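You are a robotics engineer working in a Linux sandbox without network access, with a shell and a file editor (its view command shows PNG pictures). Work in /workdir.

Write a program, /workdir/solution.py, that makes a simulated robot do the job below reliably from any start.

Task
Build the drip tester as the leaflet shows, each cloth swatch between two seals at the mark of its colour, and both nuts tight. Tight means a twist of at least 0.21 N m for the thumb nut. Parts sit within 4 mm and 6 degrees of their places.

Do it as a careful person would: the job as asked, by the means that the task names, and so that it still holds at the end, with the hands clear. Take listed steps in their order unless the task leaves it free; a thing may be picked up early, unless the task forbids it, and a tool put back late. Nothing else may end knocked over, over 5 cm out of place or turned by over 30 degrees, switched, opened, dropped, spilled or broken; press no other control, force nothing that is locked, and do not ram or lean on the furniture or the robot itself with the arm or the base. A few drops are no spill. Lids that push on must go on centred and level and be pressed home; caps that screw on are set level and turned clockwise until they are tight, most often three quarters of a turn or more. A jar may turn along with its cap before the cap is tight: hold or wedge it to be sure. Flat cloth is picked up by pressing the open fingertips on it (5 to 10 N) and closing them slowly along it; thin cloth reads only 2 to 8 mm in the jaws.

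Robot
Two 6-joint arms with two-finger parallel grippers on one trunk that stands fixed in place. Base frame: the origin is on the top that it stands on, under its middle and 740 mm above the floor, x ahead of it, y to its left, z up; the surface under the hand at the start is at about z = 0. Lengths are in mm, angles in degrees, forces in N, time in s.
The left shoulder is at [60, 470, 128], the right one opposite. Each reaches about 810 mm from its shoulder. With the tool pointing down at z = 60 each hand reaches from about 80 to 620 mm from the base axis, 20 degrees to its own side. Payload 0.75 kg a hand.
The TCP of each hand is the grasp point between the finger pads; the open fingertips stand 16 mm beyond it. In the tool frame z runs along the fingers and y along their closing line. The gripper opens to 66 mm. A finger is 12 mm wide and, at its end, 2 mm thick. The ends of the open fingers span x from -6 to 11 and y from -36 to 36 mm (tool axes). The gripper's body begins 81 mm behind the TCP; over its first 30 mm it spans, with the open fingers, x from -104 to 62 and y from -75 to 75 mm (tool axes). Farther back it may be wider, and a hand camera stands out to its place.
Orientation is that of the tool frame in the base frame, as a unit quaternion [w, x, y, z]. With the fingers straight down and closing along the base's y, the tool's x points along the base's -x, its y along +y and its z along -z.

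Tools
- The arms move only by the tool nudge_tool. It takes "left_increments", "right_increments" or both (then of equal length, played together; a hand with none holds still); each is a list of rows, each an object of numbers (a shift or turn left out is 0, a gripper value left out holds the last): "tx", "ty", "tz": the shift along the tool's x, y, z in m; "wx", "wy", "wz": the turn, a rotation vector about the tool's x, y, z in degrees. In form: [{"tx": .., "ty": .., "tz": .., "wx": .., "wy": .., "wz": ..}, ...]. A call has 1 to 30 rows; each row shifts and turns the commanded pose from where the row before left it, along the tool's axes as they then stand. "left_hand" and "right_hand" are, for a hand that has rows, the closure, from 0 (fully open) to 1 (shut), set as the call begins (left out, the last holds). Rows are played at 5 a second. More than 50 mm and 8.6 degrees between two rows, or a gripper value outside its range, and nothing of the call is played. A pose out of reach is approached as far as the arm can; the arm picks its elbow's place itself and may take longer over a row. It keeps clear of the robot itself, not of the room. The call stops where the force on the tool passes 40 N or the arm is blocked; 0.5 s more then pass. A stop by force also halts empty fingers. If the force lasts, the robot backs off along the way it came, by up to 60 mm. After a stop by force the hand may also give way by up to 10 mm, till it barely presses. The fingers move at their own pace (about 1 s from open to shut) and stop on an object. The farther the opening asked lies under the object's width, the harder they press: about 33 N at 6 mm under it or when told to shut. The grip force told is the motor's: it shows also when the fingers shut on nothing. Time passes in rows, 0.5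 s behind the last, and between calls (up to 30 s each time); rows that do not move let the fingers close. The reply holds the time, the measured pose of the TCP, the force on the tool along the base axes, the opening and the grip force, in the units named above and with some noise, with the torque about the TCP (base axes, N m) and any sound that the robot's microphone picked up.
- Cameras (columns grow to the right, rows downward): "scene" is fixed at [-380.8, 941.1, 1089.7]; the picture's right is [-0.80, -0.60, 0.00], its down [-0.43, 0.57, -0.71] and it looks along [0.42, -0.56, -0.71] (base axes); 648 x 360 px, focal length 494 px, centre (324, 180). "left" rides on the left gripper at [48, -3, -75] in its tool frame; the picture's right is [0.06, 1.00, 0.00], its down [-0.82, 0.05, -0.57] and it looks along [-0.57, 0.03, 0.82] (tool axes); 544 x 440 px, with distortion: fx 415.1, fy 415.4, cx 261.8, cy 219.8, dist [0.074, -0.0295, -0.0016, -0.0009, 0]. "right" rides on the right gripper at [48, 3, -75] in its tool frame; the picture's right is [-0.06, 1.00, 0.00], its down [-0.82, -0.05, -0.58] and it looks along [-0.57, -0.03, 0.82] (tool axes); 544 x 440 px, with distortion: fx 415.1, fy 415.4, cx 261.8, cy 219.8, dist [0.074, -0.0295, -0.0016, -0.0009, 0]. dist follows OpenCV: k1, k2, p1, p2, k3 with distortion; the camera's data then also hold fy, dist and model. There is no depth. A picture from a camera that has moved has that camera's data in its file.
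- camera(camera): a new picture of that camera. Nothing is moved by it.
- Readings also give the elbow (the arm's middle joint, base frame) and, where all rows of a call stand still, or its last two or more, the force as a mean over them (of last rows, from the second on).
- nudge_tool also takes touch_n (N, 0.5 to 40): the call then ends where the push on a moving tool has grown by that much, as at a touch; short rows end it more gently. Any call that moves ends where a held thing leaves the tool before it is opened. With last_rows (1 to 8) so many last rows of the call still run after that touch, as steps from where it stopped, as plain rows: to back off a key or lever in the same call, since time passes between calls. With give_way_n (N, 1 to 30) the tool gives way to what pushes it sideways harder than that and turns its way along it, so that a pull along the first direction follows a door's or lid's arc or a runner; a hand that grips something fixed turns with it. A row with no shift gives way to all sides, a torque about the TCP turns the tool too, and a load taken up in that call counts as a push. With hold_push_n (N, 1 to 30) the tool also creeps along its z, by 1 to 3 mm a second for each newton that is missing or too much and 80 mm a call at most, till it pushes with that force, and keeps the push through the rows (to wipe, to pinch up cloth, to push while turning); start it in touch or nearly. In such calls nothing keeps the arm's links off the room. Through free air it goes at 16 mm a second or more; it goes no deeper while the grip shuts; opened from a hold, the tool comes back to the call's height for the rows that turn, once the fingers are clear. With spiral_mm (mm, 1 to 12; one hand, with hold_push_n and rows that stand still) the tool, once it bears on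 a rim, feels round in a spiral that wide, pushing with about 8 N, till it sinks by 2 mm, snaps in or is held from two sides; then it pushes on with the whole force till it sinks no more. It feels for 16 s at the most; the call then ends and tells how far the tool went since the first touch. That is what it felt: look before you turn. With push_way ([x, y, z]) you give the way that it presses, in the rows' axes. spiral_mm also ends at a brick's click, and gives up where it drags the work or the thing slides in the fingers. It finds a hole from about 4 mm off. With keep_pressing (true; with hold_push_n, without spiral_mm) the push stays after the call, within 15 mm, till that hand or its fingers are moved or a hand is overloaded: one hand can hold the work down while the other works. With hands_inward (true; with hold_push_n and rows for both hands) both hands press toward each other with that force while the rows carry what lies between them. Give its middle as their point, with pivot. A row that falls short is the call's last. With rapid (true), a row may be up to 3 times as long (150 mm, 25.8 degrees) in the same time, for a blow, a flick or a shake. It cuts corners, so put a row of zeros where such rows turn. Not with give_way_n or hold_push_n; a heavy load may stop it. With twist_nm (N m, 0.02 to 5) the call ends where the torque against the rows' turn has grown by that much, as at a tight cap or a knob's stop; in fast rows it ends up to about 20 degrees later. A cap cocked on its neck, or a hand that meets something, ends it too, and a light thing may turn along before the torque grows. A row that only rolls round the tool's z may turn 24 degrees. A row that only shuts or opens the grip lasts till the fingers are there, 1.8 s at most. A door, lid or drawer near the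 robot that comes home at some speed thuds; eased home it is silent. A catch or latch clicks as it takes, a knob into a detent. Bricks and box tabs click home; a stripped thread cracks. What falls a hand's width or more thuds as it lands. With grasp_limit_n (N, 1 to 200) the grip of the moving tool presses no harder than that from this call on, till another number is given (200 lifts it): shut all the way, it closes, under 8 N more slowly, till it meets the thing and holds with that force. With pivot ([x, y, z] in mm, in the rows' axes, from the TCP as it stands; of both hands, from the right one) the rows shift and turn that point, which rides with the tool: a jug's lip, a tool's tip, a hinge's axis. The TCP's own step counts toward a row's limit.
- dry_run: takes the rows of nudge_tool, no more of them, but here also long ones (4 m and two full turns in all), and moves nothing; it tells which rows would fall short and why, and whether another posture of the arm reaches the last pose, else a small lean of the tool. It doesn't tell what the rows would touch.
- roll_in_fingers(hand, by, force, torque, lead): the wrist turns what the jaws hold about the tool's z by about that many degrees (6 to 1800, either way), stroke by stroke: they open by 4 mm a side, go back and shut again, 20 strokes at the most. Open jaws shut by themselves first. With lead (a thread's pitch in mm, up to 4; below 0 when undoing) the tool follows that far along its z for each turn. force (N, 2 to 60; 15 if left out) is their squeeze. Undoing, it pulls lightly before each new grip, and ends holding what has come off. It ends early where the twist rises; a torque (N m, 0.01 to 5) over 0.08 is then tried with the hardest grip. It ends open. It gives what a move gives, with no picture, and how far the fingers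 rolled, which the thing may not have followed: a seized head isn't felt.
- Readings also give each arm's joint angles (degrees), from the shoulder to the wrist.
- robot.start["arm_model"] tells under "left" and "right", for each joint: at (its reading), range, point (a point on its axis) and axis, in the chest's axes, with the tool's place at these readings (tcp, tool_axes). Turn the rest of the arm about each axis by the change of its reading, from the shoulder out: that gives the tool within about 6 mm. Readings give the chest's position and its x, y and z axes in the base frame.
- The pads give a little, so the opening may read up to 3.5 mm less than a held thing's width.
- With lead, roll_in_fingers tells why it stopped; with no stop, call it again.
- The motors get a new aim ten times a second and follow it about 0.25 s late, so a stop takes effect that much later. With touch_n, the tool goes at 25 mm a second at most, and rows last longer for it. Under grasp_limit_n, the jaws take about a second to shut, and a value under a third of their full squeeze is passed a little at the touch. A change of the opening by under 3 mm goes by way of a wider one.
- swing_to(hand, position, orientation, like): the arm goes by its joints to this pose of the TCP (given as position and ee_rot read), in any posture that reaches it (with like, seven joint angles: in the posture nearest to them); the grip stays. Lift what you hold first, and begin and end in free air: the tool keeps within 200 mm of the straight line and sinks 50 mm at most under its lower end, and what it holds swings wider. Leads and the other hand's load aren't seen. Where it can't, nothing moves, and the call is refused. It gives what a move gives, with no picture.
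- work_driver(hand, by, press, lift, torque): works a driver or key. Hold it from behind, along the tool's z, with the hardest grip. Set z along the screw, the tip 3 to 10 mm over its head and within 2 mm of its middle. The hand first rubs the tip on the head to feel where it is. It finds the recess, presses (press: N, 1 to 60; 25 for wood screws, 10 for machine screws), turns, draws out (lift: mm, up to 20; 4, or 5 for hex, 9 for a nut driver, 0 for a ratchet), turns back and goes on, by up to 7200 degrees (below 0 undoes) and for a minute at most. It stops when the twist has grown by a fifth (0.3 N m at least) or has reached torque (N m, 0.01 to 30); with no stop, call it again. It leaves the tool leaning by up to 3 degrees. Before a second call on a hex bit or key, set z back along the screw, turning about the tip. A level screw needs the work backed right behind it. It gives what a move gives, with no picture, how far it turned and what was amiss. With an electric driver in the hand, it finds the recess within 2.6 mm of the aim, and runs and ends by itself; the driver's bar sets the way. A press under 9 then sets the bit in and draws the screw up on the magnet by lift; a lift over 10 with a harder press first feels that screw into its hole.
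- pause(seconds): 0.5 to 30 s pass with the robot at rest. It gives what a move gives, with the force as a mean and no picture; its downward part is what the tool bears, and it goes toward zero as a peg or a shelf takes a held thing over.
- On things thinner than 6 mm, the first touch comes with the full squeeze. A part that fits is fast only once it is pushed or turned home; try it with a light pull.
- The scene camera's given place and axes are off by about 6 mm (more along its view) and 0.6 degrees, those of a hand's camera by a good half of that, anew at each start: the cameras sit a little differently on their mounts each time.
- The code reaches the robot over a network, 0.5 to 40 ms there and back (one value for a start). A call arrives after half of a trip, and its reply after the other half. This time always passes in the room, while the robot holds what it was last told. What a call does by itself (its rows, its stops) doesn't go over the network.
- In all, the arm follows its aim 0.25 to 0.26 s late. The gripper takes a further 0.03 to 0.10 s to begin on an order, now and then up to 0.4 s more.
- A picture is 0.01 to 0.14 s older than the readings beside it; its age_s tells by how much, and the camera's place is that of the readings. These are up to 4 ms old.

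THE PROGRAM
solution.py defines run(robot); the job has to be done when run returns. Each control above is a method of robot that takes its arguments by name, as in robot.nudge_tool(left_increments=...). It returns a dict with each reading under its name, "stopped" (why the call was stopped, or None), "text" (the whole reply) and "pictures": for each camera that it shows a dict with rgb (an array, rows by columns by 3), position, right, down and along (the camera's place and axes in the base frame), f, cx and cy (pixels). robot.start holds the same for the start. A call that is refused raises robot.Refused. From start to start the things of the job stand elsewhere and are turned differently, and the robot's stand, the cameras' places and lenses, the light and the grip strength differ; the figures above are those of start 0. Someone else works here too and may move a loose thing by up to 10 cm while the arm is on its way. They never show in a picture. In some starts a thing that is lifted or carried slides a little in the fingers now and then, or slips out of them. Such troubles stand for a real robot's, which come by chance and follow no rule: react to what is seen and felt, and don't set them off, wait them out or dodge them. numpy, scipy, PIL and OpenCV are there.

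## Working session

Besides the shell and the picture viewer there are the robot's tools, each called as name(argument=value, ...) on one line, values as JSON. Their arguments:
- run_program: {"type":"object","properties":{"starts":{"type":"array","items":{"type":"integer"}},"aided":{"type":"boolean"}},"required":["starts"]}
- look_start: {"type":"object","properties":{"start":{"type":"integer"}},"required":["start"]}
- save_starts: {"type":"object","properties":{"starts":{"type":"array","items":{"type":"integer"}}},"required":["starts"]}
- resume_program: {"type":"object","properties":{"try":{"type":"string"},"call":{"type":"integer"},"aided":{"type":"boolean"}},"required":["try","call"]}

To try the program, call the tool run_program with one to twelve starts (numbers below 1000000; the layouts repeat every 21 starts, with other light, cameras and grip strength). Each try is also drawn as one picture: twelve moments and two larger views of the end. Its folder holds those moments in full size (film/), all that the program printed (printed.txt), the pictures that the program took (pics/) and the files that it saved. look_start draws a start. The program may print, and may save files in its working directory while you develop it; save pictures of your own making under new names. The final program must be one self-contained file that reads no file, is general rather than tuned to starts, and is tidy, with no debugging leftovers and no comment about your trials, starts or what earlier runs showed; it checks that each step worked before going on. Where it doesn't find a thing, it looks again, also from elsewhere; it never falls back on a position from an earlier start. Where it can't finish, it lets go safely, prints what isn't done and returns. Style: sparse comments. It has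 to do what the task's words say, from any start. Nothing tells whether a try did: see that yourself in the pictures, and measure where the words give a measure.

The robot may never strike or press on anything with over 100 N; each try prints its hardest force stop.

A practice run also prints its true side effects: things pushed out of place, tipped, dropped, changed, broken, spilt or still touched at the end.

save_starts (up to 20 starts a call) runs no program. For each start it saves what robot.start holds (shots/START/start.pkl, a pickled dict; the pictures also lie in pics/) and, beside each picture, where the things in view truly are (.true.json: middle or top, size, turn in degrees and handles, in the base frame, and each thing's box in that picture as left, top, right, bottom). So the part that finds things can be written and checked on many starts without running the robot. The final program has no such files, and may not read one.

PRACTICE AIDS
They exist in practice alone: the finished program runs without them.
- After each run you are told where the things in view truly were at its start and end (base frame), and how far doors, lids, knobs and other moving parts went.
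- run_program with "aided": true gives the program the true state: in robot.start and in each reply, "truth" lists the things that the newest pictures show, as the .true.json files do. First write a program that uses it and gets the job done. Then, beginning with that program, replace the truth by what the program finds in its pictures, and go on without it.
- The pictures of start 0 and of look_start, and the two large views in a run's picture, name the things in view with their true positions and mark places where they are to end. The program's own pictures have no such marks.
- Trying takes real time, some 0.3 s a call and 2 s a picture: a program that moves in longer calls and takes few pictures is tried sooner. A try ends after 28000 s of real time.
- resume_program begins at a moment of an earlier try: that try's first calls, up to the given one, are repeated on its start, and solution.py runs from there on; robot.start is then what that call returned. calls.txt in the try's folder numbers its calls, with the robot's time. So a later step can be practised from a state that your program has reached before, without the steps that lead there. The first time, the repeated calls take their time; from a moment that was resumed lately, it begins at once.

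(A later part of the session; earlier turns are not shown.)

View /workdir/tmp/m.png

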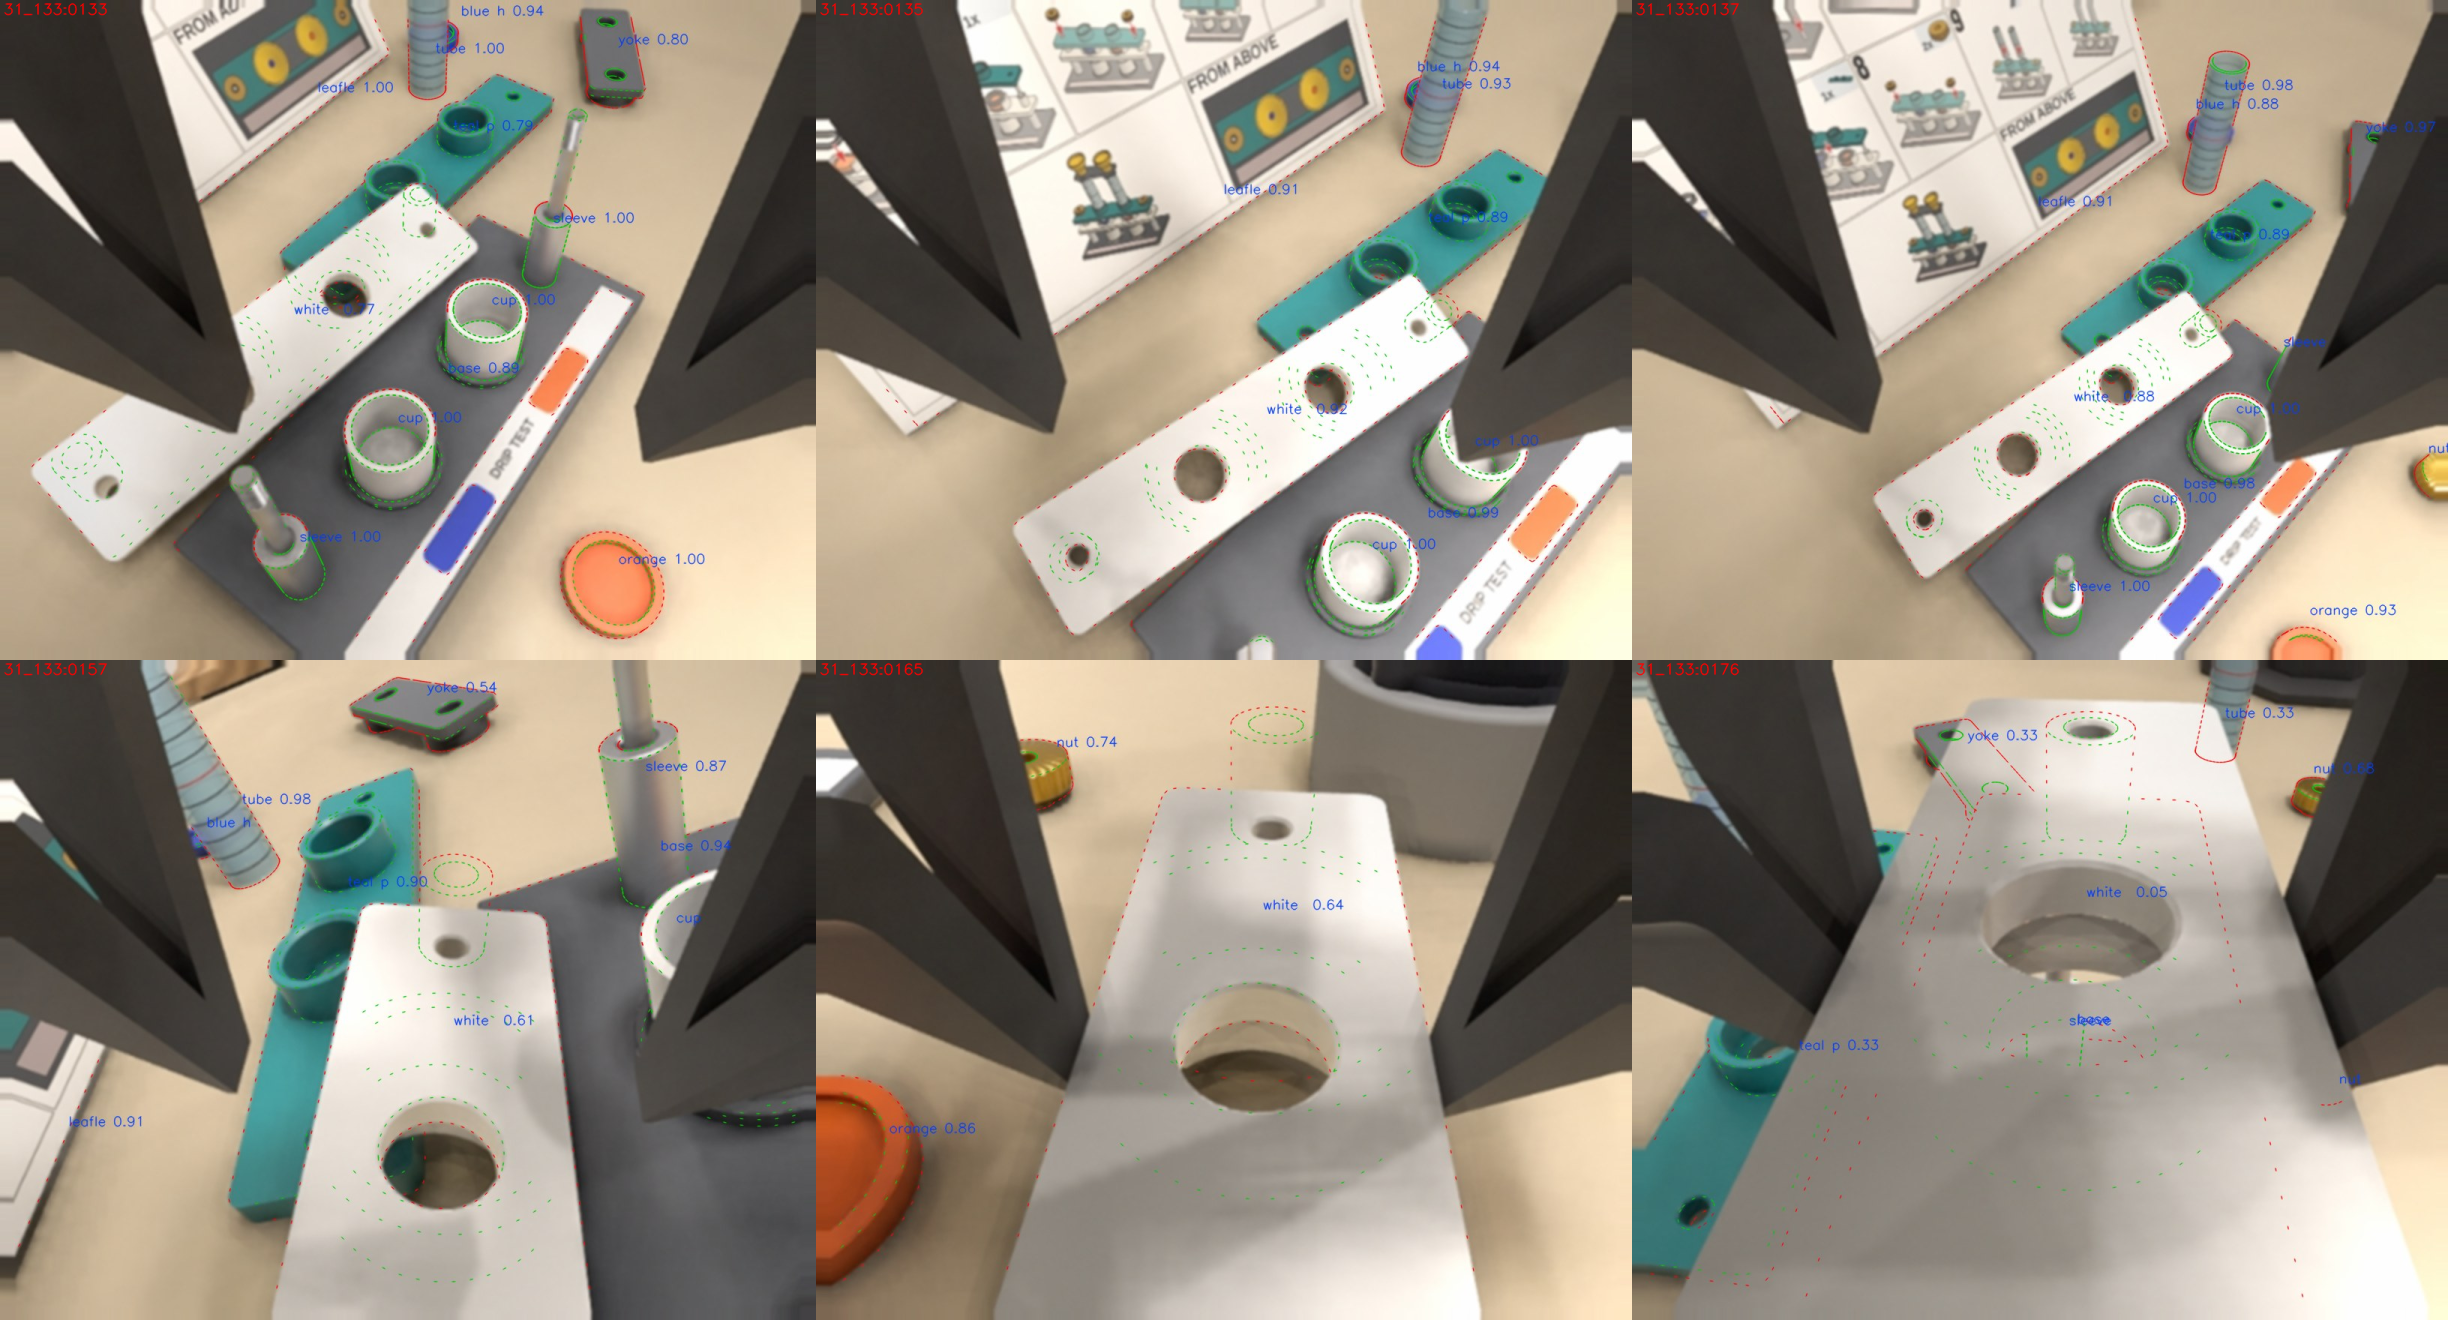

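```bash
cd /workdir; cat src/f_arm.py; sed -n 1,152p src/c_parts.py
```

```text
# --------------------------------------------------------------------- arm

class Trouble(Exception):
    """A step did not work."""


class Defeat(Exception):
    """The job can't be finished."""


MISHAPS = (Trouble, ValueError, RuntimeError)  # the last two come from fits and hulls that degenerate


class Arm(Hand):
    """Moves a hand to true poses in spite of the give and the friction in its joints.

    A joint comes to rest short of its aim by its sag and its play; both are learnt from move to move.
    """

    SAG = np.array([0, 0.17, 0.2, 0, 0, 0])
    PLAY = np.array([0.3, 0.55, 0.5, 0.12, 0.12, 0.25])
    DRIFT = np.array([[0.04, 0.3, 0.35, 0.03, 0.1, 0.03], [0.05, 0.08, 0.08, 0.02, 0.02, 0.03]]).T
    SCATTER = np.array([0.08, 0.09, 0.09, 0.2, 0.2, 0.25])

    def __init__(self, robot, belief, name):
        super().__init__(belief, name)
        self.robot, self.stopped, self.verdicts, self.span = robot, None, {}, 0
        self.lag, self.lag_cov = np.c_[np.zeros(6), self.PLAY], np.zeros((6, 2, 2))
        self.doubt_lag(1.5)
        self.read(robot.start)
        self.forget_aim()

    def read(self, reply):
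        w, x, y, z = reply[f"{self.name}_ee_rot"]
        q = inverse(self.name, frame(reply[f"{self.name}_position"], Rotation.from_quat([x, y, z, w]).as_matrix()))
        told = np.delete(reply[f"{self.name}_joint angles"], 2)
        self.q = q if q is not None and np.abs(q - told).max() < 1 else told
        self.width, self.force = reply[f"{self.name}_grip_width"], np.array(reply[f"{self.name}_force"])
        self.stopped = reply.get("stopped") or ("out of reach" if "out of reach" in reply.get("text", "") else None)

    def aim_for(self, q, way=0):
        return q - self.SAG * gravity(self.name, q) + self.lag[:, 0] + way * self.lag[:, 1]

    def doubt_lag(self, share):
        self.lag_cov += (share * self.DRIFT[..., None])**2 * np.eye(2)

    def learn_lag(self, way, scatter):
        rates = np.c_[np.ones(6), way] * np.abs(way)[:, None]
        shared = np.einsum("jab,jb->ja", self.lag_cov, rates)
        gain = shared / ((shared * rates).sum(1) + scatter**2)[:, None]
        self.lag = self.lag + gain * np.clip(self.aim - self.aim_for(self.q, way), -0.8, 0.8)[:, None]
        self.lag[:, 1] = np.clip(self.lag[:, 1], 0.3 * self.PLAY, 1.8 * self.PLAY)
        self.lag_cov = self.lag_cov - gain[:, :, None] * shared[:, None]

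    def forget_aim(self):
        self.aim, self.aim_known = self.aim_for(self.q), False

    def renew_aim(self):
        """After a stop the robot's own aim is unknown; a swing to where the hand is sets it."""
        aim = self.aim_for(self.q)
        pose = forward(self.name, aim)
        x, y, z, w = Rotation.from_matrix(pose[:3, :3]).as_quat()
        try:
            self.read(self.robot.swing_to(hand=self.name, position=pose[:3, 3].tolist(), orientation=[w, x, y, z],
                                          like=np.insert(aim, 2, 0).tolist()))
        except self.robot.Refused:
            return
        self.aim, self.aim_known = aim, not self.stopped

    def rows(self, steps):
        return {f"{self.name}_increments": [dict(zip(("tx", "ty", "tz", "wx", "wy", "wz"), step.tolist()))
                                            for step in steps * np.repeat([1e-3, 1], 3)]}

    def steps_through(self, aims):
        poses = [forward(self.name, q) for q in [self.aim, *aims]]
        return np.array([step_between(a, b) for a, b in zip(poses, poses[1:])])

    def allowed(self, pose):
        """Whether the robot lets the hand come this close to its own body."""
        inward = min((SHOULDER[self.name] - pose[:3, 3]) * [1, 1, 0], -pose[:3, 3] * [1, 1, 0], key=norm)
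        if norm(inward) > 225:
            return True
        key = (*(pose[:3, 3] / 6).round(), *(pose[:3, :3].ravel() * 12).round())
        if key not in self.verdicts:
            low = self.joints_for(shifted(pose, 4 * inward / norm(inward) - 2 * UP))
            if low is None:
                return False
            aims = [*np.linspace(self.aim, low - [0, 10, 0, 0, 0, 0], 5)[1:], self.aim_for(low)]
            self.verdicts[key] = self.robot.dry_run(**self.rows(self.steps_through(aims)))["text"]
        return "other arm" in self.verdicts[key] or not any(f"(row {row}" in self.verdicts[key] for row in (4, 5))

    def send(self, steps, **options):
        for first in range(0, len(steps), 30):
            try:
                self.read(self.robot.nudge_tool(**self.rows(steps[first:first + 30]), **options))
            except self.robot.Refused as refusal:
                self.stopped = str(refusal)
            if self.stopped:
                return self.forget_aim()

    def steer(self, aims, **options):
        steps, self.aim = self.steps_through(aims), aims[-1]
        self.send(steps, **options)
        if np.abs(self.aim - self.q).max() > 6:
            self.forget_aim()
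        if self.held and not self.grips(self.span):
            raise Trouble(f"the {self.held.kind.name} slipped out of the fingers")
        if self.stopped:
            raise Trouble(f"the {self.name} arm was stopped: {self.stopped}")

    def follow(self, path, stride=45.0, touching=False, **options):
        """Goes through these joint readings, and eases into the last."""

        def between(start, end):
            poses = [forward(self.name, q) for q in np.linspace(start, end, 5)]
            steps = np.array([step_between(a, b) for a, b in zip(poses, poses[1:])])
            count = 4 * max(norm(steps[:, :3], axis=1).max() / stride, norm(steps[:, 3:], axis=1).max() / 7.8)
            return list(np.linspace(start, end, int(count) + 2)[1:])

        aims, at, way, before = [self.aim], self.q, np.zeros(6), self.q
        for goal in path:
            moving = np.abs(goal - at) > 0.04
            way = np.where(moving, np.sign(goal - at), way)
            start, end = (np.where(moving, self.aim_for(q, way), aims[-1]) for q in (at, goal))
            if len(aims) == 1 and np.abs(start - self.aim)[:3].max() > 0.3:
                aims += between(self.aim, start)
            aims += between(aims[-1], end)
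            at = goal
        if norm(aims[-1] - aims[-2]) > 1.5:
            aims[-1:] = [aims[-2] + share * (aims[-1] - aims[-2]) for share in (0.6, 0.9, 1)]
        self.steer(aims[1:], **options)
        self.doubt_lag(0.1 + min(norm(at - before) / 40, 1))
        if self.aim_known and not touching:
            self.learn_lag(way, self.SCATTER * (1 + stride / 30 + 2 * ~moving))

    def straight(self, pose, stride=12.0, touching=False, **options):
        start = self.pose
        count = int(norm(pose[:3, 3] - start[:3, 3]) / 30) + 1
        path = [self.joints_for(stepped(start, k / count * step_between(start, pose))) for k in range(1, count + 1)]
        if any(goal is None for goal in path):
            raise Trouble("out of reach")
        self.follow(path, stride, touching, **options)

    def roll(self, to, rate, width, **options):
        """Sets the jaws, then turns the last joint; tells whether the twist ended the turn."""
        by = SIDE[self.name] * (to - self.aim[5])
        count = int(abs(by) / rate) + 1
        self.aim = np.r_[self.aim[:5], to]
        self.send(np.outer([0] * 3 + [by / count] * count, np.eye(6)[5]), **self.closure(width), **options)
        if self.stopped and "torque" not in self.stopped:
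            raise Trouble(f"the {self.name} arm was stopped: {self.stopped}")
        return bool(self.stopped)

    def relax(self):
        """Stops pressing on whatever the hand touches."""
        self.steer([self.aim_for(self.q)])

    def miss(self, pose, point):
        """How far a point of the tool must still shift, and the tool turn, in base axes."""
        now = self.pose
        return np.r_[apply(pose, point) - apply(now, point), rotvec(pose[:3, :3] @ now[:3, :3].T)]

    def settle(self, pose, point, tolerances, tries=3):
        for _ in range(tries):
            if norm(self.miss(pose, point) / tolerances) < 1:
                break
            self.straight(pose, stride=5)

    def closure(self, width):
        return {f"{self.name}_hand": float(np.clip(1 - width / (OPEN + 0.6), 0, 1) * (width < OPEN))}

    def jaws(self, width):
        self.send(np.zeros((1, 6)), **self.closure(width))
        self.doubt_lag(0.5)

    def grips(self, width):
        return -min(5, 0.45 * width) < self.width - width < 2.5

    @property
    def load(self):
        """The kind of the held thing and its pose in the tool frame, or None."""
        return self.held and (self.held.kind, inv(self.pose) @ self.held.pose)

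    def picture(self):
        return View(self.robot.camera(camera=self.name)["pictures"][self.name], self)

# ------------------------------------------------------------------- parts

ENDS = (-1, 1)
OPEN = 65.9
ROD, STATION, FLOOR, ROD_TOP = 106.6, 40.0, 13.4, 127.0


def base_shape():
    shape = Shape().slab((260, 116), 0, FLOOR, GREY, 2, side=MIRROR)
    shape.slab((241.6, 20.5), FLOOR, FLOOR + 0.1, WHITE, y=-44.2)
    for end, colour in zip(ENDS, (BLUE, ORANGE)):
        shape.slab((42.4, 14.4), FLOOR, FLOOR + 0.2, colour, 2, x=end * 48.3, y=-44.3)
        shape.lathe(solid(MIRROR, (4, FLOOR), (4, ROD_TOP - 1), (3, ROD_TOP), (0, ROD_TOP)), end * ROD)
        shape.lathe(pipe(23.6, 22.1, FLOOR, FLOOR + 2.6, GREY), end * STATION)
    return shape


def pair(x, radius):
    return [(end * x, 0, radius) for end in ENDS]


def white_shape():
    shape = Shape().slab((248, 56), 0, 10, WHITE, 4, pair(STATION, 13.3) + pair(ROD, 5.7), side=MIRROR)
    for end in ENDS:
        shape.lathe(pipe(9.4, 5.7, 10, 34, WHITE), end * ROD)
        shape.lathe(pipe(27, 22.7, 10, 29.7, WHITE), end * STATION, arc=0.7)
    return shape


def teal_shape():
    shape = Shape().slab((248, 56), 0, 10, TEAL, 4, pair(STATION, 11.7) + pair(ROD, 5.6))
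    for end in ENDS:
        shape.lathe(pipe(20, 16.3, 10, 28, TEAL), end * STATION)
    return shape


def yoke_shape():
    shape = Shape().slab((122, 42), 10.7, 17, GREY, 4, pair(STATION, 7.9))
    for end in ENDS:
        shape.lathe(pipe(19.3, 16, 0, 10.7, GREY), end * STATION)
    return shape


def hoop_shape(colour):
    return Shape().lathe(solid(colour, (0, 4), (18, 4), (18, 0), (22, 0), (22, 8), (18, 8), (18, 4)))


def funnel_shape():
    return Shape().lathe(solid(YELLOW, (3, 0), (5.5, 0), (5.5, 13.5), (11.4, 13.5), (11.4, 21.5), (26, 48),
                               (26, 56), (23, 56), (23, 48), (4, 17.5), (3, 0)))


def cup_shape():
    return Shape(WHITE).lathe([(0, 0, WHITE), (20, 0, MIRROR)] + solid(WHITE, (20, 36), (17, 36), (17, 3), (0, 3)))


def nut_shape():
    return Shape().lathe(solid(BRASS, (4.7, 0), (8.6, 0), (8.6, 4.5), (15, 4.5), (15, 15.5), (4.7, 15.5), (4.7, 0)))


def sleeve_shape():
    return Shape(STEEL).lathe([(5, 0, STEEL), (10, 0, MIRROR), (10, 50, STEEL), (5, 50, BORE), (5, 0, BORE)])


def leaflet_shape():
    foot = np.array([[-210, 0, 0], [210, 0, 0], [210, 197, 0], [-210, 197, 0]])
    sheet = foot * [1, 0.02, 0]
    return Shape().prism(foot, foot + UP, WHITE, spacing=8).prism(sheet, sheet + [0, 142, 260], WHITE, spacing=8)


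class Kind:
    """What is known of a sort of thing.

    The fingers close over `width` at the height `grip`, tilted by one of `tilts` (best first) when it is
    built in. `rests` are the angles by which it may lie tipped over, a flat thing about its length. `holds` are
    other places (a frame with y along the closing line, and the width there) by which to right it or free it.
    """

    def __init__(self, name, shape, colour, count=1, width=0, grip=0, tilts=(), rests=(), holds=()):
        self.name, self.shape, self.colour, self.count = name, shape, colour, count
        self.width, self.grip, self.tilts, self.rests = width, grip, tilts, rests
        self.round, self.holds = not shape.prisms, [(frame(grip * UP), width), *holds]
        self.low, self.high = shape.points.min(0), shape.points.max(0)
        self.height = self.high[2]
        self.planes = hull(shape.points)

    def middle(self, tipped):
        """The height of what shows most of its colour when it lies on the table."""
        share = 1 if self.colour == STEEL and not tipped else 0.55
        return apply(self.resting(tipped), share * self.height * UP)[2]

    def rest_near(self, tipped):
        return min((0, *self.rests), key=lambda rest: abs(rest - tipped))

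    def at_rest(self, pose):
        return abs(self.rest_near(tipping(pose)) - tipping(pose)) < 10

    def resting(self, tipped):
        """Its pose when it lies on the table, centred over the origin."""
        turned = frame(rotation=rot_y(tipped) @ rot_z(0 if self.round else 90))
        return shifted(turned, -apply(turned, self.height / 2 * UP) * [1, 1, 0]
                       - apply(turned, self.shape.points)[:, 2].min() * UP)


def off_centre(width, grip):
    return [(frame([end * x, 0, grip]), width) for x in (20, 40) for end in ENDS]


def by_ends(radius, height, floor=0):
    return [(frame((floor + height / 2) * UP, rot_x(90 * end)) @ frame(max(0, radius - 10) * UP), height) for end in ENDS]


def by_collars(width):
    return [(frame([end * STATION, 0, 0], rot_z(90)), width) for end in ENDS]


def ring_kind(name, shape, colour, count):
    return Kind(name, shape, colour, count, 44, 6, (10, 0, 20, -10, 30), (90,), by_ends(22, 8))


BASE = Kind("base", base_shape(), GREY)
LEAFLET = Kind("leaflet", leaflet_shape(), WHITE)
BLOCK = Kind("wooden block", Shape().slab((122, 40), 0, 26, WOOD, 4, pair(STATION, 7.9)), WOOD)
LOWER = Kind("white plate", white_shape(), WHITE, 1, 56, 6, (10, 0, 20, 30, 40), (), off_centre(56, 6))
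UPPER = Kind("teal plate", teal_shape(), TEAL, 1, 56, 6, (10, 0, 20, 30, 40), (), off_centre(56, 6))
YOKE = Kind("yoke", yoke_shape(), GREY, 1, 42, 14, (20, 10, 30, 0, 40, 50), (85, 180),
            by_collars(40) + by_ends(21, 6.3, 10.7) + off_centre(42, 14))
FUNNEL = Kind("funnel", funnel_shape(), YELLOW, 2, 52, 52, (20, 30, 10, 40, 50), (68, 180), [(frame(16 * UP), 22.8)])
TUBE = Kind("tube", Shape().lathe(pipe(15, 12.5, 0, 120, GLASS)), GLASS, 2, 30, 92, (0, 10, 20, -10, -20, 30, 40), (90,),
            [(frame(z * UP), 30) for z in (60, 110)])
CUP = Kind("cup", cup_shape(), WHITE, 2, 40, 26, (10, 0, 20, 30, -10, 40, -20), (90, 180), by_ends(20, 36))
SEAL = ring_kind("seal", Shape().lathe(pipe(22, 13.5, 0, 8, BLACK)), BLACK, 4)
BLUE_HOOP = ring_kind("blue hoop", hoop_shape(BLUE), BLUE, 1)
ORANGE_HOOP = ring_kind("orange hoop", hoop_shape(ORANGE), ORANGE, 1)
NUT = Kind("nut", nut_shape(), BRASS, 2, 30, 9, (0,), (90, 180), by_ends(12, 15.5))
SLEEVE = Kind("sleeve", sleeve_shape(), STEEL, 2, 20, 36, (10, 0, 20, 30, -10, 40), (90,), by_ends(10, 50))
REVERSIBLE = (SLEEVE, TUBE)
# One end of these has edges that the other lacks; so large a share of them must show for it to be that end.
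TWO_FACED = {CUP: 0.27, NUT: 0.7}
KINDS = (BASE, YOKE, LOWER, UPPER, LEAFLET, BLOCK, FUNNEL, TUBE, CUP, SEAL, BLUE_HOOP, ORANGE_HOOP, NUT, SLEEVE)

# --------------------------------------------------------- the robot's body

ARM_FOOT = Shape().lathe(solid(VAGUE, (105, 0), (105, 15), (75, 15), (65, 100), (50, 180), (0, 180)))
POLE = Shape().lathe(solid(VAGUE, (53, 0), (53, 48), (43, 50), (40, 95), (22, 105), (22, 600), (0, 600)))
FIXTURES = [(ARM_FOOT, frame(shoulder * [1, 1, 0])) for shoulder in SHOULDER.values()] + [(POLE, frame())]
FINGER_OUTLINE = np.array([[17, 19.8, -25], [8.88, 1.67, 16], [8.88, 0.07, 16], [-1.08, 0, 16], [-15.8, 4.07, -25]])
FINGER_ROOT = [[22, 30.7, -50], [-24.6, 6.5, -50], [24, 5, -50], [-20, 70, -50], [15, 70, -50]]
FINGERS = {side: convex(np.vstack([FINGER_OUTLINE[1:4], FINGER_ROOT]) * [1, side, 1], VAGUE) for side in ENDS}
MOUNT = {hand: frame([48, 3 * s, -74.5], rot_z(3.45 * s) @ rot_y(-35.1) @ rot_z(90)) for hand, s in SIDE.items()}
```

```bash
cd /workdir; sed -n 1,424p src/e_world.py
```

```text
# ------------------------------------------------------------------- world

LEANS = (15, 35, 70)
ASKEW = np.array([6, 6, 3, 5, 5, 6])


def on_sight(eye, point, height):
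    """Where the line from the eye through a point has this height."""
    return eye + (point - eye) * (eye[2] - height) / (eye[2] - point[2])


class World:
    """The things that have been seen so far."""

    def __init__(self):
        self.belief, self.things, self.spare, self.table = Belief(), [], None, None
        self.surveyed, self.wariness, self.eager, self.failed, self.seats = False, 0.0, False, [], []

    def all_of(self, kind):
        return [thing for thing in self.things if thing.kind is kind]

    def missing(self):
        return [kind for kind in KINDS if sum(not thing.lost for thing in self.all_of(kind)) < kind.count]

    def astray(self, kind):
        """Whether a part of this kind has gone from its place, and may now lie on its side."""
        return self.surveyed and kind.width > 0 and any(thing.lost for thing in self.all_of(kind))

    def fallen(self, kind):
        """Whether a part of this kind has gone that may now lie anyhow and on anything."""
        return self.astray(kind) and any(thing.lost and thing.askew for thing in self.all_of(kind))

    def scene(self, view, first=None):
        shown = [first] * (first is not None) + [
            t for t in self.things if t is not first and (not t.root.lost or first and t.root is first.root)]
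        return [(thing.kind.shape, thing.pose) for thing in shown] + view.arm.fingers + FIXTURES + [(self.table, frame())]

    def edges(self, view, thing):
        """The edges that a thing shows, with those of all that is built on it, in its own frame."""
        pieces = []
        for member in [thing] + [t for t in self.things if t.root is thing and t is not thing]:
            points, tangents, sides = visible_edges(view, view.arm.camera, self.scene(view, member))
            relative = inv(thing.pose) @ member.pose
            pieces.append((apply(relative, points), tangents @ relative[:3, :3].T, sides))
        return [np.vstack(piece) for piece in zip(*pieces)]

    def insight(self, view, q, thing):
        """How much of a thing's outline, in its worst direction, the camera would see at these joint readings."""
        before, view.arm.q = view.arm.q, q
        _, tangents, sides = self.edges(view, thing)
        view.arm.q = before
        level = tangents[DISTINCT[tuple(sides.T)], :2]
        return np.linalg.eigvalsh(level.T @ level)[0]

    def calibrate(self, arm, views):
        """Finds the table's colour and, from the fingers' outline, how the camera sits on its mount."""
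        colours = np.vstack([view.image[::6, ::6].reshape(-1, 3) for view in views])
        warm = (colours[:, 1] > 70) & (colours[:, 0] > 1.12 * colours[:, 2])
        arm.table = table_colour(colours, np.median(colours[warm if warm.mean() > 0.2 else ...], axis=0))
        blend = copy.copy(views[0])
        blend.image = np.median([view.image for view in views], axis=0)
        blend.grade(arm.table)
        pieces = [line(*(FINGER_OUTLINE[[k, k + 1]] + [0, views[0].width / 2, 0])[::side] * [1, side, 1], spacing)
                  for side in ENDS for k, spacing in ((0, 1.5), (2, 0.7), (3, 1.5))]
        points, tangents = (np.vstack(a) for a in zip(*pieces))
        edges = points, tangents, np.tile([MIRROR, BLACK], (len(points), 1))
        fingers = Thing(self.belief, None)
        fingers.put(arm, frame(), frame(), np.zeros(6))
        trials = []
        for depth in (0, -5, 5, -10, 10, -15, 15):
            self.belief.x[arm.mount] = [0, 0, depth, 0, 0, 0]
            fit = Fit(blend, fingers)
            fit.slide(edges)
            fit.settle(edges)
            fit.settle(edges)
            trials.append((fit.agreement - 0.005 * abs(depth), fit, self.belief.x))
            fit.reject()
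        _, fit, found = max(trials, key=lambda trial: trial[0])
        self.belief.x = found
        if fit.agreement > 0.5:
            fit.accept()
        else:
            self.belief.x[arm.mount] = 0

    def see(self, view, sought=(), eager=False):
        """Brings the belief up to date with a picture, and looks for what is sought or missing.

        An eager look makes do with a thing that is half hidden or in deep shadow.
        """
        arm, self.eager = view.arm, eager
        arm.q, arm.width = view.q, view.width
        arm.age()
        arm.table = (arm.table + table_colour(view.image[::6, ::6].reshape(-1, 3), arm.table)) / 2
        view.grade(arm.table)
        for thing in self.things:
            thing.agreement = None
            self.belief.loosen(thing.slot, self.freedom(thing) * (0.12 if thing is arm.held else 0.015 + 0.4 * (thing.kind is LEAFLET)))
        camera = arm.camera
        shown = {thing: view.shows(view.project(camera, apply(thing.pose, thing.kind.shape.cloud))).sum()
                 / norm(thing.pose[:3, 3] - camera[:3, 3]) for thing in self.things if not thing.root.lost}
        for thing in sorted(shown, key=lambda t: (t is not arm.held, t.kind is LEAFLET, t.root is not t, -shown[t])):
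            if shown[thing] and not thing.root.lost and norm(thing.pose[:3, 3] - camera[:3, 3]) < 650 + thing.kind.high[0]:
                self.track(view, thing)
                if thing.doubtful:
                    self.reconsider(view, thing)
        self.discover(view, [kind for kind in KINDS if kind in sought or kind in self.missing()])
        for thing in self.things:
            if thing.askew and not thing.parent and not thing.lost:
                thing.surface()
        view.suits = None

    def freedom(self, thing):
        """How far a thing may have been knocked, along and about the axes of its anchor."""
        turn = int(1 < tipping(thing.offset) < 179 or not thing.kind.round)
        if isinstance(thing.parent, Hand):
            return np.array([4, 0.7, 4, 1.5, 8, 2])
        if thing.parent:
            return np.array([2, 2, 1.5, 1.5, 1.5, turn])
        if thing.askew or thing.kind is FUNNEL:
            return ASKEW
        return np.array([6, 6, 0, 0, 0, 3 * turn])

    def match(self, view, thing, edges):
        fit = Fit(view, thing, alone=thing.kind is LEAFLET)
        before = view.project(view.arm.camera, apply(thing.pose, edges[0]))
        fit.slide(edges)
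        fit.settle(edges)
        if np.abs(view.project(view.arm.camera, apply(thing.pose, edges[0])) - before).max(initial=0) > 5:
            fit.settle(self.edges(view, thing))
        return fit

    def track(self, view, thing):
        """Fits a thing where it is believed to be; only a clearly better fit may move it farther."""
        edges = self.edges(view, thing)
        if DISTINCT[tuple(edges[2].T)].sum() < 8:
            return
        fit = self.match(view, thing, edges)
        tight = fit.agreement if fit.count >= 8 and fit.surprise() < 5 else 0
        if tight >= 0.85:
            return fit.accept()
        found, cov = self.belief.x, self.belief.cov.copy()
        large = not (thing.kind.round or thing.parent)
        for leeway in (1, 5) if large else (1,):
            fit.reject()
            self.belief.loosen(thing.slot, self.freedom(thing) * leeway)
            loose = self.match(view, thing, edges)
            telling = loose.count >= 50 and loose.agreement >= 0.75 and loose.vagueness() < 2 if large else loose.count >= 14
            if telling and loose.agreement >= max(0.6, tight + 0.12):
                return loose.accept()
        self.belief.x, self.belief.cov = found, cov
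        if tight >= 0.5:
            return fit.accept()
        fit.reject()
        thing.agreement = fit.agreement
        near = np.median(norm(apply(thing.pose, edges[0]) - view.arm.camera[:3, 3], axis=1)) < 500
        if not thing.parent and near and fit.agreement < 0.3 and (large or self.exposure(view, thing) > 0.3):
            filling = self.filling(view, thing)
            mirrors_table = thing.kind is SLEEVE and filling > 0.55
            thing.lost = bool(fit.count >= (60 if large else 20) and not mirrors_table or fit.count >= 14 and filling < 0.25)

    def reconsider(self, view, thing):
        """Chooses anew how a fallen thing lies, by this picture and the earlier ones together."""
        kind, askew, agreement, eye = thing.kind, thing.askew, thing.agreement, view.arm.camera[:3, 3]
        if self.exposure(view, thing) < 0.4 or any(norm(eye - other.arm.camera[:3, 3]) < 45 for other in thing.views):
            return
        thing.lost = thing.askew = True
        seeds = [(thing.hinge, thing.offset, ASKEW)] + (
            self.round_seeds(view, kind, thing.centre) if kind.round
            else self.flat_seeds(view, kind, thing.centre, heading(thing.pose[:3, 0]), 0, (0, *kind.rests)))
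        if not self.adopt(view, kind, seeds, np.logical_or(*self.unexplained(view))) and (agreement is None or agreement > 0.5):
            thing.lost, thing.askew, thing.agreement = False, askew, agreement

    def hiding(self, eye, point):
        """How much of the ground round a point is hidden from an eye."""
        rays = point + circle(0, 0, 20, 0)[0] - eye
        lengths = norm(rays, axis=1)
        scene = [(t.kind.shape, t.pose) for t in self.things if not t.root.lost and not isinstance(t.parent, Hand)]
        return np.mean(cast(scene + FIXTURES, eye, rays / lengths[:, None])[0] < lengths - 45)

    def unexplained(self, view):
        """The pixels that should show the bare table, and those that don't look as they should."""
        camera, (width, height) = view.arm.camera, view.size
        pixels = np.mgrid[1.5:width:4, 1.5:height:4].T
        scene = self.scene(view)
        ranges, materials, owners = cast(scene, camera[:3, 3], view.rays(camera, pixels.reshape(-1, 2)))
        printed = np.array([shape is LEAFLET.shape for shape, _ in scene])[owners]
        expected = cv2.resize(np.where((ranges > 700) | printed, VAGUE, materials).reshape(pixels.shape[:2]).astype(np.uint8),
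                              (width, height), interpolation=cv2.INTER_NEAREST)
        odd = (np.take_along_axis(view.suits, expected[None], 0)[0] < 128).astype(np.uint8)
        return (cv2.erode((expected == TABLE).astype(np.uint8), np.ones((5, 5))) > 0,
                cv2.morphologyEx(odd, cv2.MORPH_OPEN, np.ones((5, 5))) > 0)

    def discover(self, view, kinds):
        bare, odd = self.unexplained(view) if kinds else (None, None)
        for kind in kinds:
            while kind.round or kind in self.missing():
                where = bare | odd if self.fallen(kind) else bare
                if not any(self.adopt(view, kind, seeds, where) for seeds in self.candidates(view, kind, where)):
                    break
                bare, odd = self.unexplained(view)

    def candidates(self, view, kind, where):
        """For each patch of the kind's colour, poses from which to start a fit."""
        eye, size, fallen = view.arm.camera[:3, 3], kind.high - kind.low, self.fallen(kind)
        patches = cv2.morphologyEx(((view.suits[kind.colour] > 128) & where).astype(np.uint8), cv2.MORPH_OPEN, np.ones((2, 2)))
        _, labels, stats, _ = cv2.connectedComponentsWithStats(cv2.morphologyEx(patches, cv2.MORPH_CLOSE, np.ones((3, 3))))
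        by_table = cv2.dilate(view.suits[TABLE], np.ones((7, 7))) > 200

        def dropped(mask, height):
            return view.dropped(np.argwhere(mask)[:, ::-1], height)

        for seat in self.seats:
            if fallen and seat.kind is kind and not seat.thing and view.shows(view.project(view.arm.camera, seat.pose[:3, 3])):
                yield [(seat.pose, frame(), ASKEW / 2)]
        for label in 1 + np.argsort(-stats[1:, cv2.CC_STAT_AREA])[:8]:
            if stats[label, cv2.CC_STAT_AREA] < 25:
                break
            patch = labels == label
            level = kind.middle(0) if kind.round else 7 * (kind is not LEAFLET)
            middle = dropped(patch, level).mean(0)
            area = stats[label, cv2.CC_STAT_AREA] * (norm(middle - eye) / view.lens[0, 0])**2
            if area < 0.15 * min(size[0] * size[1], 40000) or area > (4 + 4 * fallen) * size[0] * max(size[1:]):
                continue
            if kind.round:
                yield self.round_seeds(view, kind, middle)
            else:
                yield [seed for floor in ((0, 10, 25, 50, 80, 110) if fallen else (0,)) for seed in self.straight_seeds(
                    view, kind, on_sight(eye, middle, level + floor), dropped(patch & by_table, level + floor), floor)]

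    def floors(self, view, kind, middle, rise):
        """The heights of the surfaces that may bear a thing whose middle, `rise` above them, is seen at `middle`."""
        heights, above = np.arange(4, 280, 4), 1e5 * UP
        rays = (on_sight(view.arm.camera[:3, 3], middle, heights[:, None, None] + rise)
                + circle(0, 0, 0.4 * kind.width, 0)[0][::3] - above)
        scene = [(thing.kind.shape, thing.pose) for thing in self.things if not thing.root.lost and not isinstance(thing.parent, Hand)]
        rays /= norm(rays, axis=2, keepdims=True)
        tops = (above[2] + rays[..., 2] * cast(scene, above, rays.reshape(-1, 3))[0].reshape(rays.shape[:2])).max(1)
        return list(tops[np.abs(tops - heights) <= 2])

    def round_seeds(self, view, kind, middle):
        seeds, fallen = [], self.fallen(kind)
        rests = kind.rests if self.astray(kind) else kind.rests[:kind is FUNNEL]
        for tipped in (0, *rests, *LEANS * fallen):
            sideways, rise, sigma = 0 < tipped < 180, kind.middle(tipped), 5 + 0.15 * kind.height
            others = self.floors(view, kind, middle, rise) if fallen else [SEAL.height] * (kind is FUNNEL and not tipped)
            for floor in [0, *others]:
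                free = bool(floor or tipped in LEANS or kind is FUNNEL)
                place = on_sight(view.arm.camera[:3, 3], middle, floor + rise) - rise * UP
                sigmas = [sigma, sigma, 2.5 * free, (2 + 3 * fallen) * free, (4 + 3 * fallen) * free, 10 * sideways]
                seeds += [(frame(place, rot_z(yaw)), kind.resting(tipped), sigmas)
                          for yaw in range(0, 360, 20 if tipped > 45 else 60)[:None if sideways else 1]]
        return seeds

    def flat_seeds(self, view, kind, middle, yaw, floor, rests):
        """Poses of a flat thing that is seen at `middle` with its length along `yaw`."""
        return [(frame(on_sight(view.arm.camera[:3, 3], middle, floor + kind.middle(tipped)) - kind.middle(tipped) * UP,
                       rot_z(yaw + 90 * side)), kind.resting(tipped), ASKEW if floor or tipped % 180 else [8, 8, 0, 0, 0, 3])
                for tipped in rests for side in ENDS[:2 if tipped % 180 else 1]]

    def straight_seeds(self, view, kind, middle, rim, floor):
        """Lays a long side of the kind along the straightest stretches of the patch's rim."""
        seeds = []
        for _ in range(2):
            if len(rim) < 20:
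                break
            normals = np.array([rot_z(angle)[1] for angle in range(0, 180, 2)])
            levels = ((rim - middle) @ normals.T / 4).round()
            tallies = [np.unique(column, return_counts=True) for column in levels.T]
            best = np.argmax([counts.max() for _, counts in tallies])
            on_line = np.abs(levels[:, best] - tallies[best][0][tallies[best][1].argmax()]) < 1.5
            inward = normals[best] * np.sign((middle - rim[on_line].mean(0)) @ normals[best])
            along = rim[on_line] @ np.cross(inward, UP)
            centre = (rim[on_line][along.argmin()] + rim[on_line][along.argmax()]) / 2 - kind.low[1] * inward
            sigma = max(2 * kind.high[0] - np.ptp(along), 0) / 5 + 5
            sigmas = [sigma, 5, 10, 8, 6, 3] if floor else [sigma, 5, 0, 0, 0, 3]
            seeds += [(frame([*centre[:2], floor], rot_z(heading(inward) - 90 + flip)), frame(), sigmas)
                      for flip in ((0, 180) if kind is BASE else (0,))]
            seeds += self.flat_seeds(view, kind, middle, heading(inward) - 90, floor, kind.rests * self.astray(kind))
            rim = rim[~on_line]
        return seeds

    def adopt(self, view, kind, seeds, where):
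        """Takes the best of the seeds for a thing of this kind, if the pictures bear it out."""
        if not seeds:
            return False
        lost, fallen = [thing for thing in self.all_of(kind) if thing.lost], self.fallen(kind)
        self.spare = self.spare or Thing(self.belief, kind)
        thing = min(lost, key=lambda t: norm(t.pose[:3, 3] - seeds[0][0][:3, 3])) if lost else self.spare
        thing.kind = kind
        earlier = thing.views[-2:] if norm((thing.pose - seeds[0][0])[:2, 3]) < 40 + kind.height / 2 else []
        before = self.belief.x.copy(), self.belief.cov.copy(), thing.anchor, thing.offset, thing.lost
        trials = []
        glossy = kind is SLEEVE and any(anchor[2, 3] > 10 for anchor, _, _ in seeds)
        for (anchor, offset, sigmas), leeway in itertools.product(seeds, (1, 0.15) if glossy else (1,)):
            thing.put(None, anchor, offset, np.multiply(sigmas, [leeway, leeway, 0, 0, 0, 0]))
            score = self.slid(view, thing) + (self.filling(view, thing, where) if glossy else 0)
            trials.append((score, thing.hinge, offset, sigmas))
        fits, families = [], collections.Counter()
        for score, anchor, offset, sigmas in sorted(trials, key=lambda trial: -trial[0] - 0.1 * (trial[3][2] < 1)):
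            family = round(tipping(offset)), round(anchor[2, 3]), heading(anchor[:3, 0]) // 90 * fallen
            if score > 0.3 and families[family] < 3 - 2 * fallen and families.total() < 3 + 12 * self.astray(kind):
                families[family] += 1
                thing.put(None, anchor, offset, np.maximum(sigmas, [15, 15, 0, 0, 0, 0]))
                fit = self.settled(view, thing)
                if self.convincing(view, fit, where, known=bool(earlier)):
                    merit = self.merit(fit, earlier) + 0.1 * (sigmas[2] < 1) + 0.05 * kind.at_rest(thing.pose)
                    fits += [(merit, thing.hinge, offset, sigmas)] * (not fallen or self.borne(thing))
        if not fits:
            self.belief.x, self.belief.cov, thing.anchor, thing.offset, thing.lost = before
            return False
        _, anchor, offset, sigmas = max(fits, key=lambda fit: fit[0])
        thing.put(None, anchor, offset, np.multiply(sigmas, [0, 0, 1, 1, 1, 4]) + [60, 60, 0, 0, 0, 0])
        thing.askew, upset = bool(sigmas[2]), fallen or self.surveyed and tipping(offset) > 0
        self.settled(view, thing, alone=kind is LEAFLET).accept()
        thing.views = (earlier + [view.frozen()]) * bool(upset)
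        if thing is self.spare:
            self.things.append(thing)
            self.spare = None
        return True

    def slid(self, view, thing):
        raised = thing.hinge[2, 3] > 10
        scene = self.scene(view, thing) if raised else [(thing.kind.shape, thing.pose), (self.table, frame())]
        return Fit(view, thing, alone=True).slide(visible_edges(view, view.arm.camera, scene, everywhere=True))

    def settled(self, view, thing, alone=True):
        fit = Fit(view, thing, alone)
        if thing.kind.round or not alone:
            fit.unsettled = fit.spread * 1e-4
        for _ in range(1 + alone):
            fit.settle(self.edges(view, thing))
        return fit

    def merit(self, fit, earlier):
        """How well a fit does in its own picture and, carried on from there, in earlier ones."""
        fits, thing = [fit], fit.thing
        for view in earlier:
            fits[-1].accept()
            thing.lost = True
            self.belief.loosen(thing.slot, [1.5, 1.5, 0, 0, 0, 0])
            fits.append(self.match(view, thing, self.edges(view, thing)))
        return np.mean([fit.agreement + fit.evidence() / 200 * bool(thing.kind.rests) for fit in fits])

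    def borne(self, thing):
        """Whether a thing can lie like this: at rest on the table, or against something else."""
        points = apply(thing.pose, thing.kind.shape.cloud)
        lowest = points[:, 2].min()
        resting = lowest < 6 and thing.kind.at_rest(thing.pose)
        gaps = [outside(other.kind.planes, apply(inv(other.pose), points)).min() for other in self.things if other is not thing]
        gaps += [norm((points - pose[:3, 3])[:, :2], axis=1).min() - shape.points[:, 0].max() for shape, pose in FIXTURES]
        return bool(lowest > -7 and (resting or min(gaps) < 6))

    def convincing(self, view, fit, where, known):
        thing, kind, fallen = fit.thing, fit.thing.kind, self.fallen(fit.thing.kind)
        least = 0.5 if known else 0.6 if fallen or self.eager else 0.7
        if fit.agreement < least or fit.count < 12 or fit.vagueness() > 3.5:
            return False
        needed = 0.1 if kind is LEAFLET else 0.6 if kind.round and not (self.eager or self.astray(kind)) else 0.35
        centre = thing.centre
        crowded = norm(centre[:2]) < 55 or not fallen and any(
            outside(other.kind.planes, apply(inv(other.pose), [centre]))[0] < -3
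            for other in self.things if not other.lost and not other.parent)
        reach = min(norm(centre - shoulder) for shoulder in SHOULDER.values())
        sensible = thing.pose[0, 1] > 0.8 if kind is LEAFLET else reach < 650 and not self.behind_leaflet(centre)
        placed = sensible and self.on_table(centre, 10 if fallen else 25)
        return (placed and not crowded and self.exposure(view, thing) > needed + self.wariness
                and self.filling(view, thing) > 0.5 + self.wariness and (not fallen or self.filling(view, thing, where) > 0.3))

    def exposure(self, view, thing):
        """The share of a thing's edges that is in the picture and not hidden by something else."""
        seen = visible_edges(view, view.arm.camera, self.scene(view, thing))[0]
        whole = visible_edges(view, view.arm.camera, [(thing.kind.shape, thing.pose), (self.table, frame())], everywhere=True)[0]
        return len(seen) / max(len(whole), 1)

    def filling(self, view, thing, where=None):
        """How well the pixels that the thing covers have its colours; with `where`, only those in that mask count for it."""
        camera = view.arm.camera
        corners = np.clip(view.project(camera, apply(thing.pose, thing.kind.shape.cloud)), BORDER, view.size - BORDER)
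        pixels = np.stack(np.meshgrid(*np.linspace(corners.min(0), corners.max(0), 24).T), -1).reshape(-1, 2).astype(int)
        _, materials, owners = cast(self.scene(view, thing), camera[:3, 3], view.rays(camera, pixels))
        own = (owners == 0) & (materials != MIRROR)
        counted = own if where is None else own & where[pixels[:, 1], pixels[:, 0]]
        return view.suit(materials[counted], pixels[counted]).sum() / max(own.sum(), 1)

    def on_table(self, points, margin):
        return outside(self.table.prisms[0][0], np.atleast_2d(points) * [1, 1, 0] - 100 * UP).max() < -margin

    def behind_leaflet(self, point):
        places = [apply(inv(leaflet.pose), point) for leaflet in self.all_of(LEAFLET) if not leaflet.lost]
        return any(abs(x) < LEAFLET.high[0] + 12 and y > 15 for x, y, _ in places)

    def outline_table(self, views):
        corners = []
        for view in views:
            view.arm.q = view.q
            view.grade(view.arm.table)
            bare = cv2.erode((view.suits[TABLE] > 240).astype(np.uint8), np.ones((5, 5)))
            _, labels, stats, _ = cv2.connectedComponentsWithStats(bare)
            pixels = np.argwhere((bare > 0) & (stats[labels, cv2.CC_STAT_AREA] > 8000))[::7, ::-1]
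            spots = view.dropped(pixels, 0)
            corners.append(spots[norm(spots - view.arm.camera[:3, 3], axis=1) < 700])
            view.suits = None
        outline = cv2.boxPoints(cv2.minAreaRect(np.vstack(corners)[:, :2].astype(np.float32)))
        self.table = convex(np.array([[x, y, z] for x, y in outline for z in (-200, -0.05)]), TABLE)

    @property
    def wall(self):
        """The plane of the table's far edge."""
        return max(self.table.prisms[0][0], key=lambda plane: plane[0])[None]

    def survey(self, views):
        """Finds the table and what is on it; that also shows the arms' errors, and so the table's true outline."""
        self.outline_table(views)
        for self.wariness, order in ((0.2, 1), (0.1, -1), (0.0, 1)):
            for view in views[::order]:
                self.see(view, KINDS)
                for thing in self.things:
                    thing.credit += 0 if thing.agreement is None else thing.agreement - 0.65
                self.things = [thing for thing in self.things if thing.credit > -1.5]
        found = sorted((thing for thing in self.things if not thing.lost), key=lambda thing: -thing.credit)
        self.things = [thing for kind in KINDS for thing in [t for t in found if t.kind is kind][:kind.count]]
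        self.outline_table(views)
        self.surveyed = True
```

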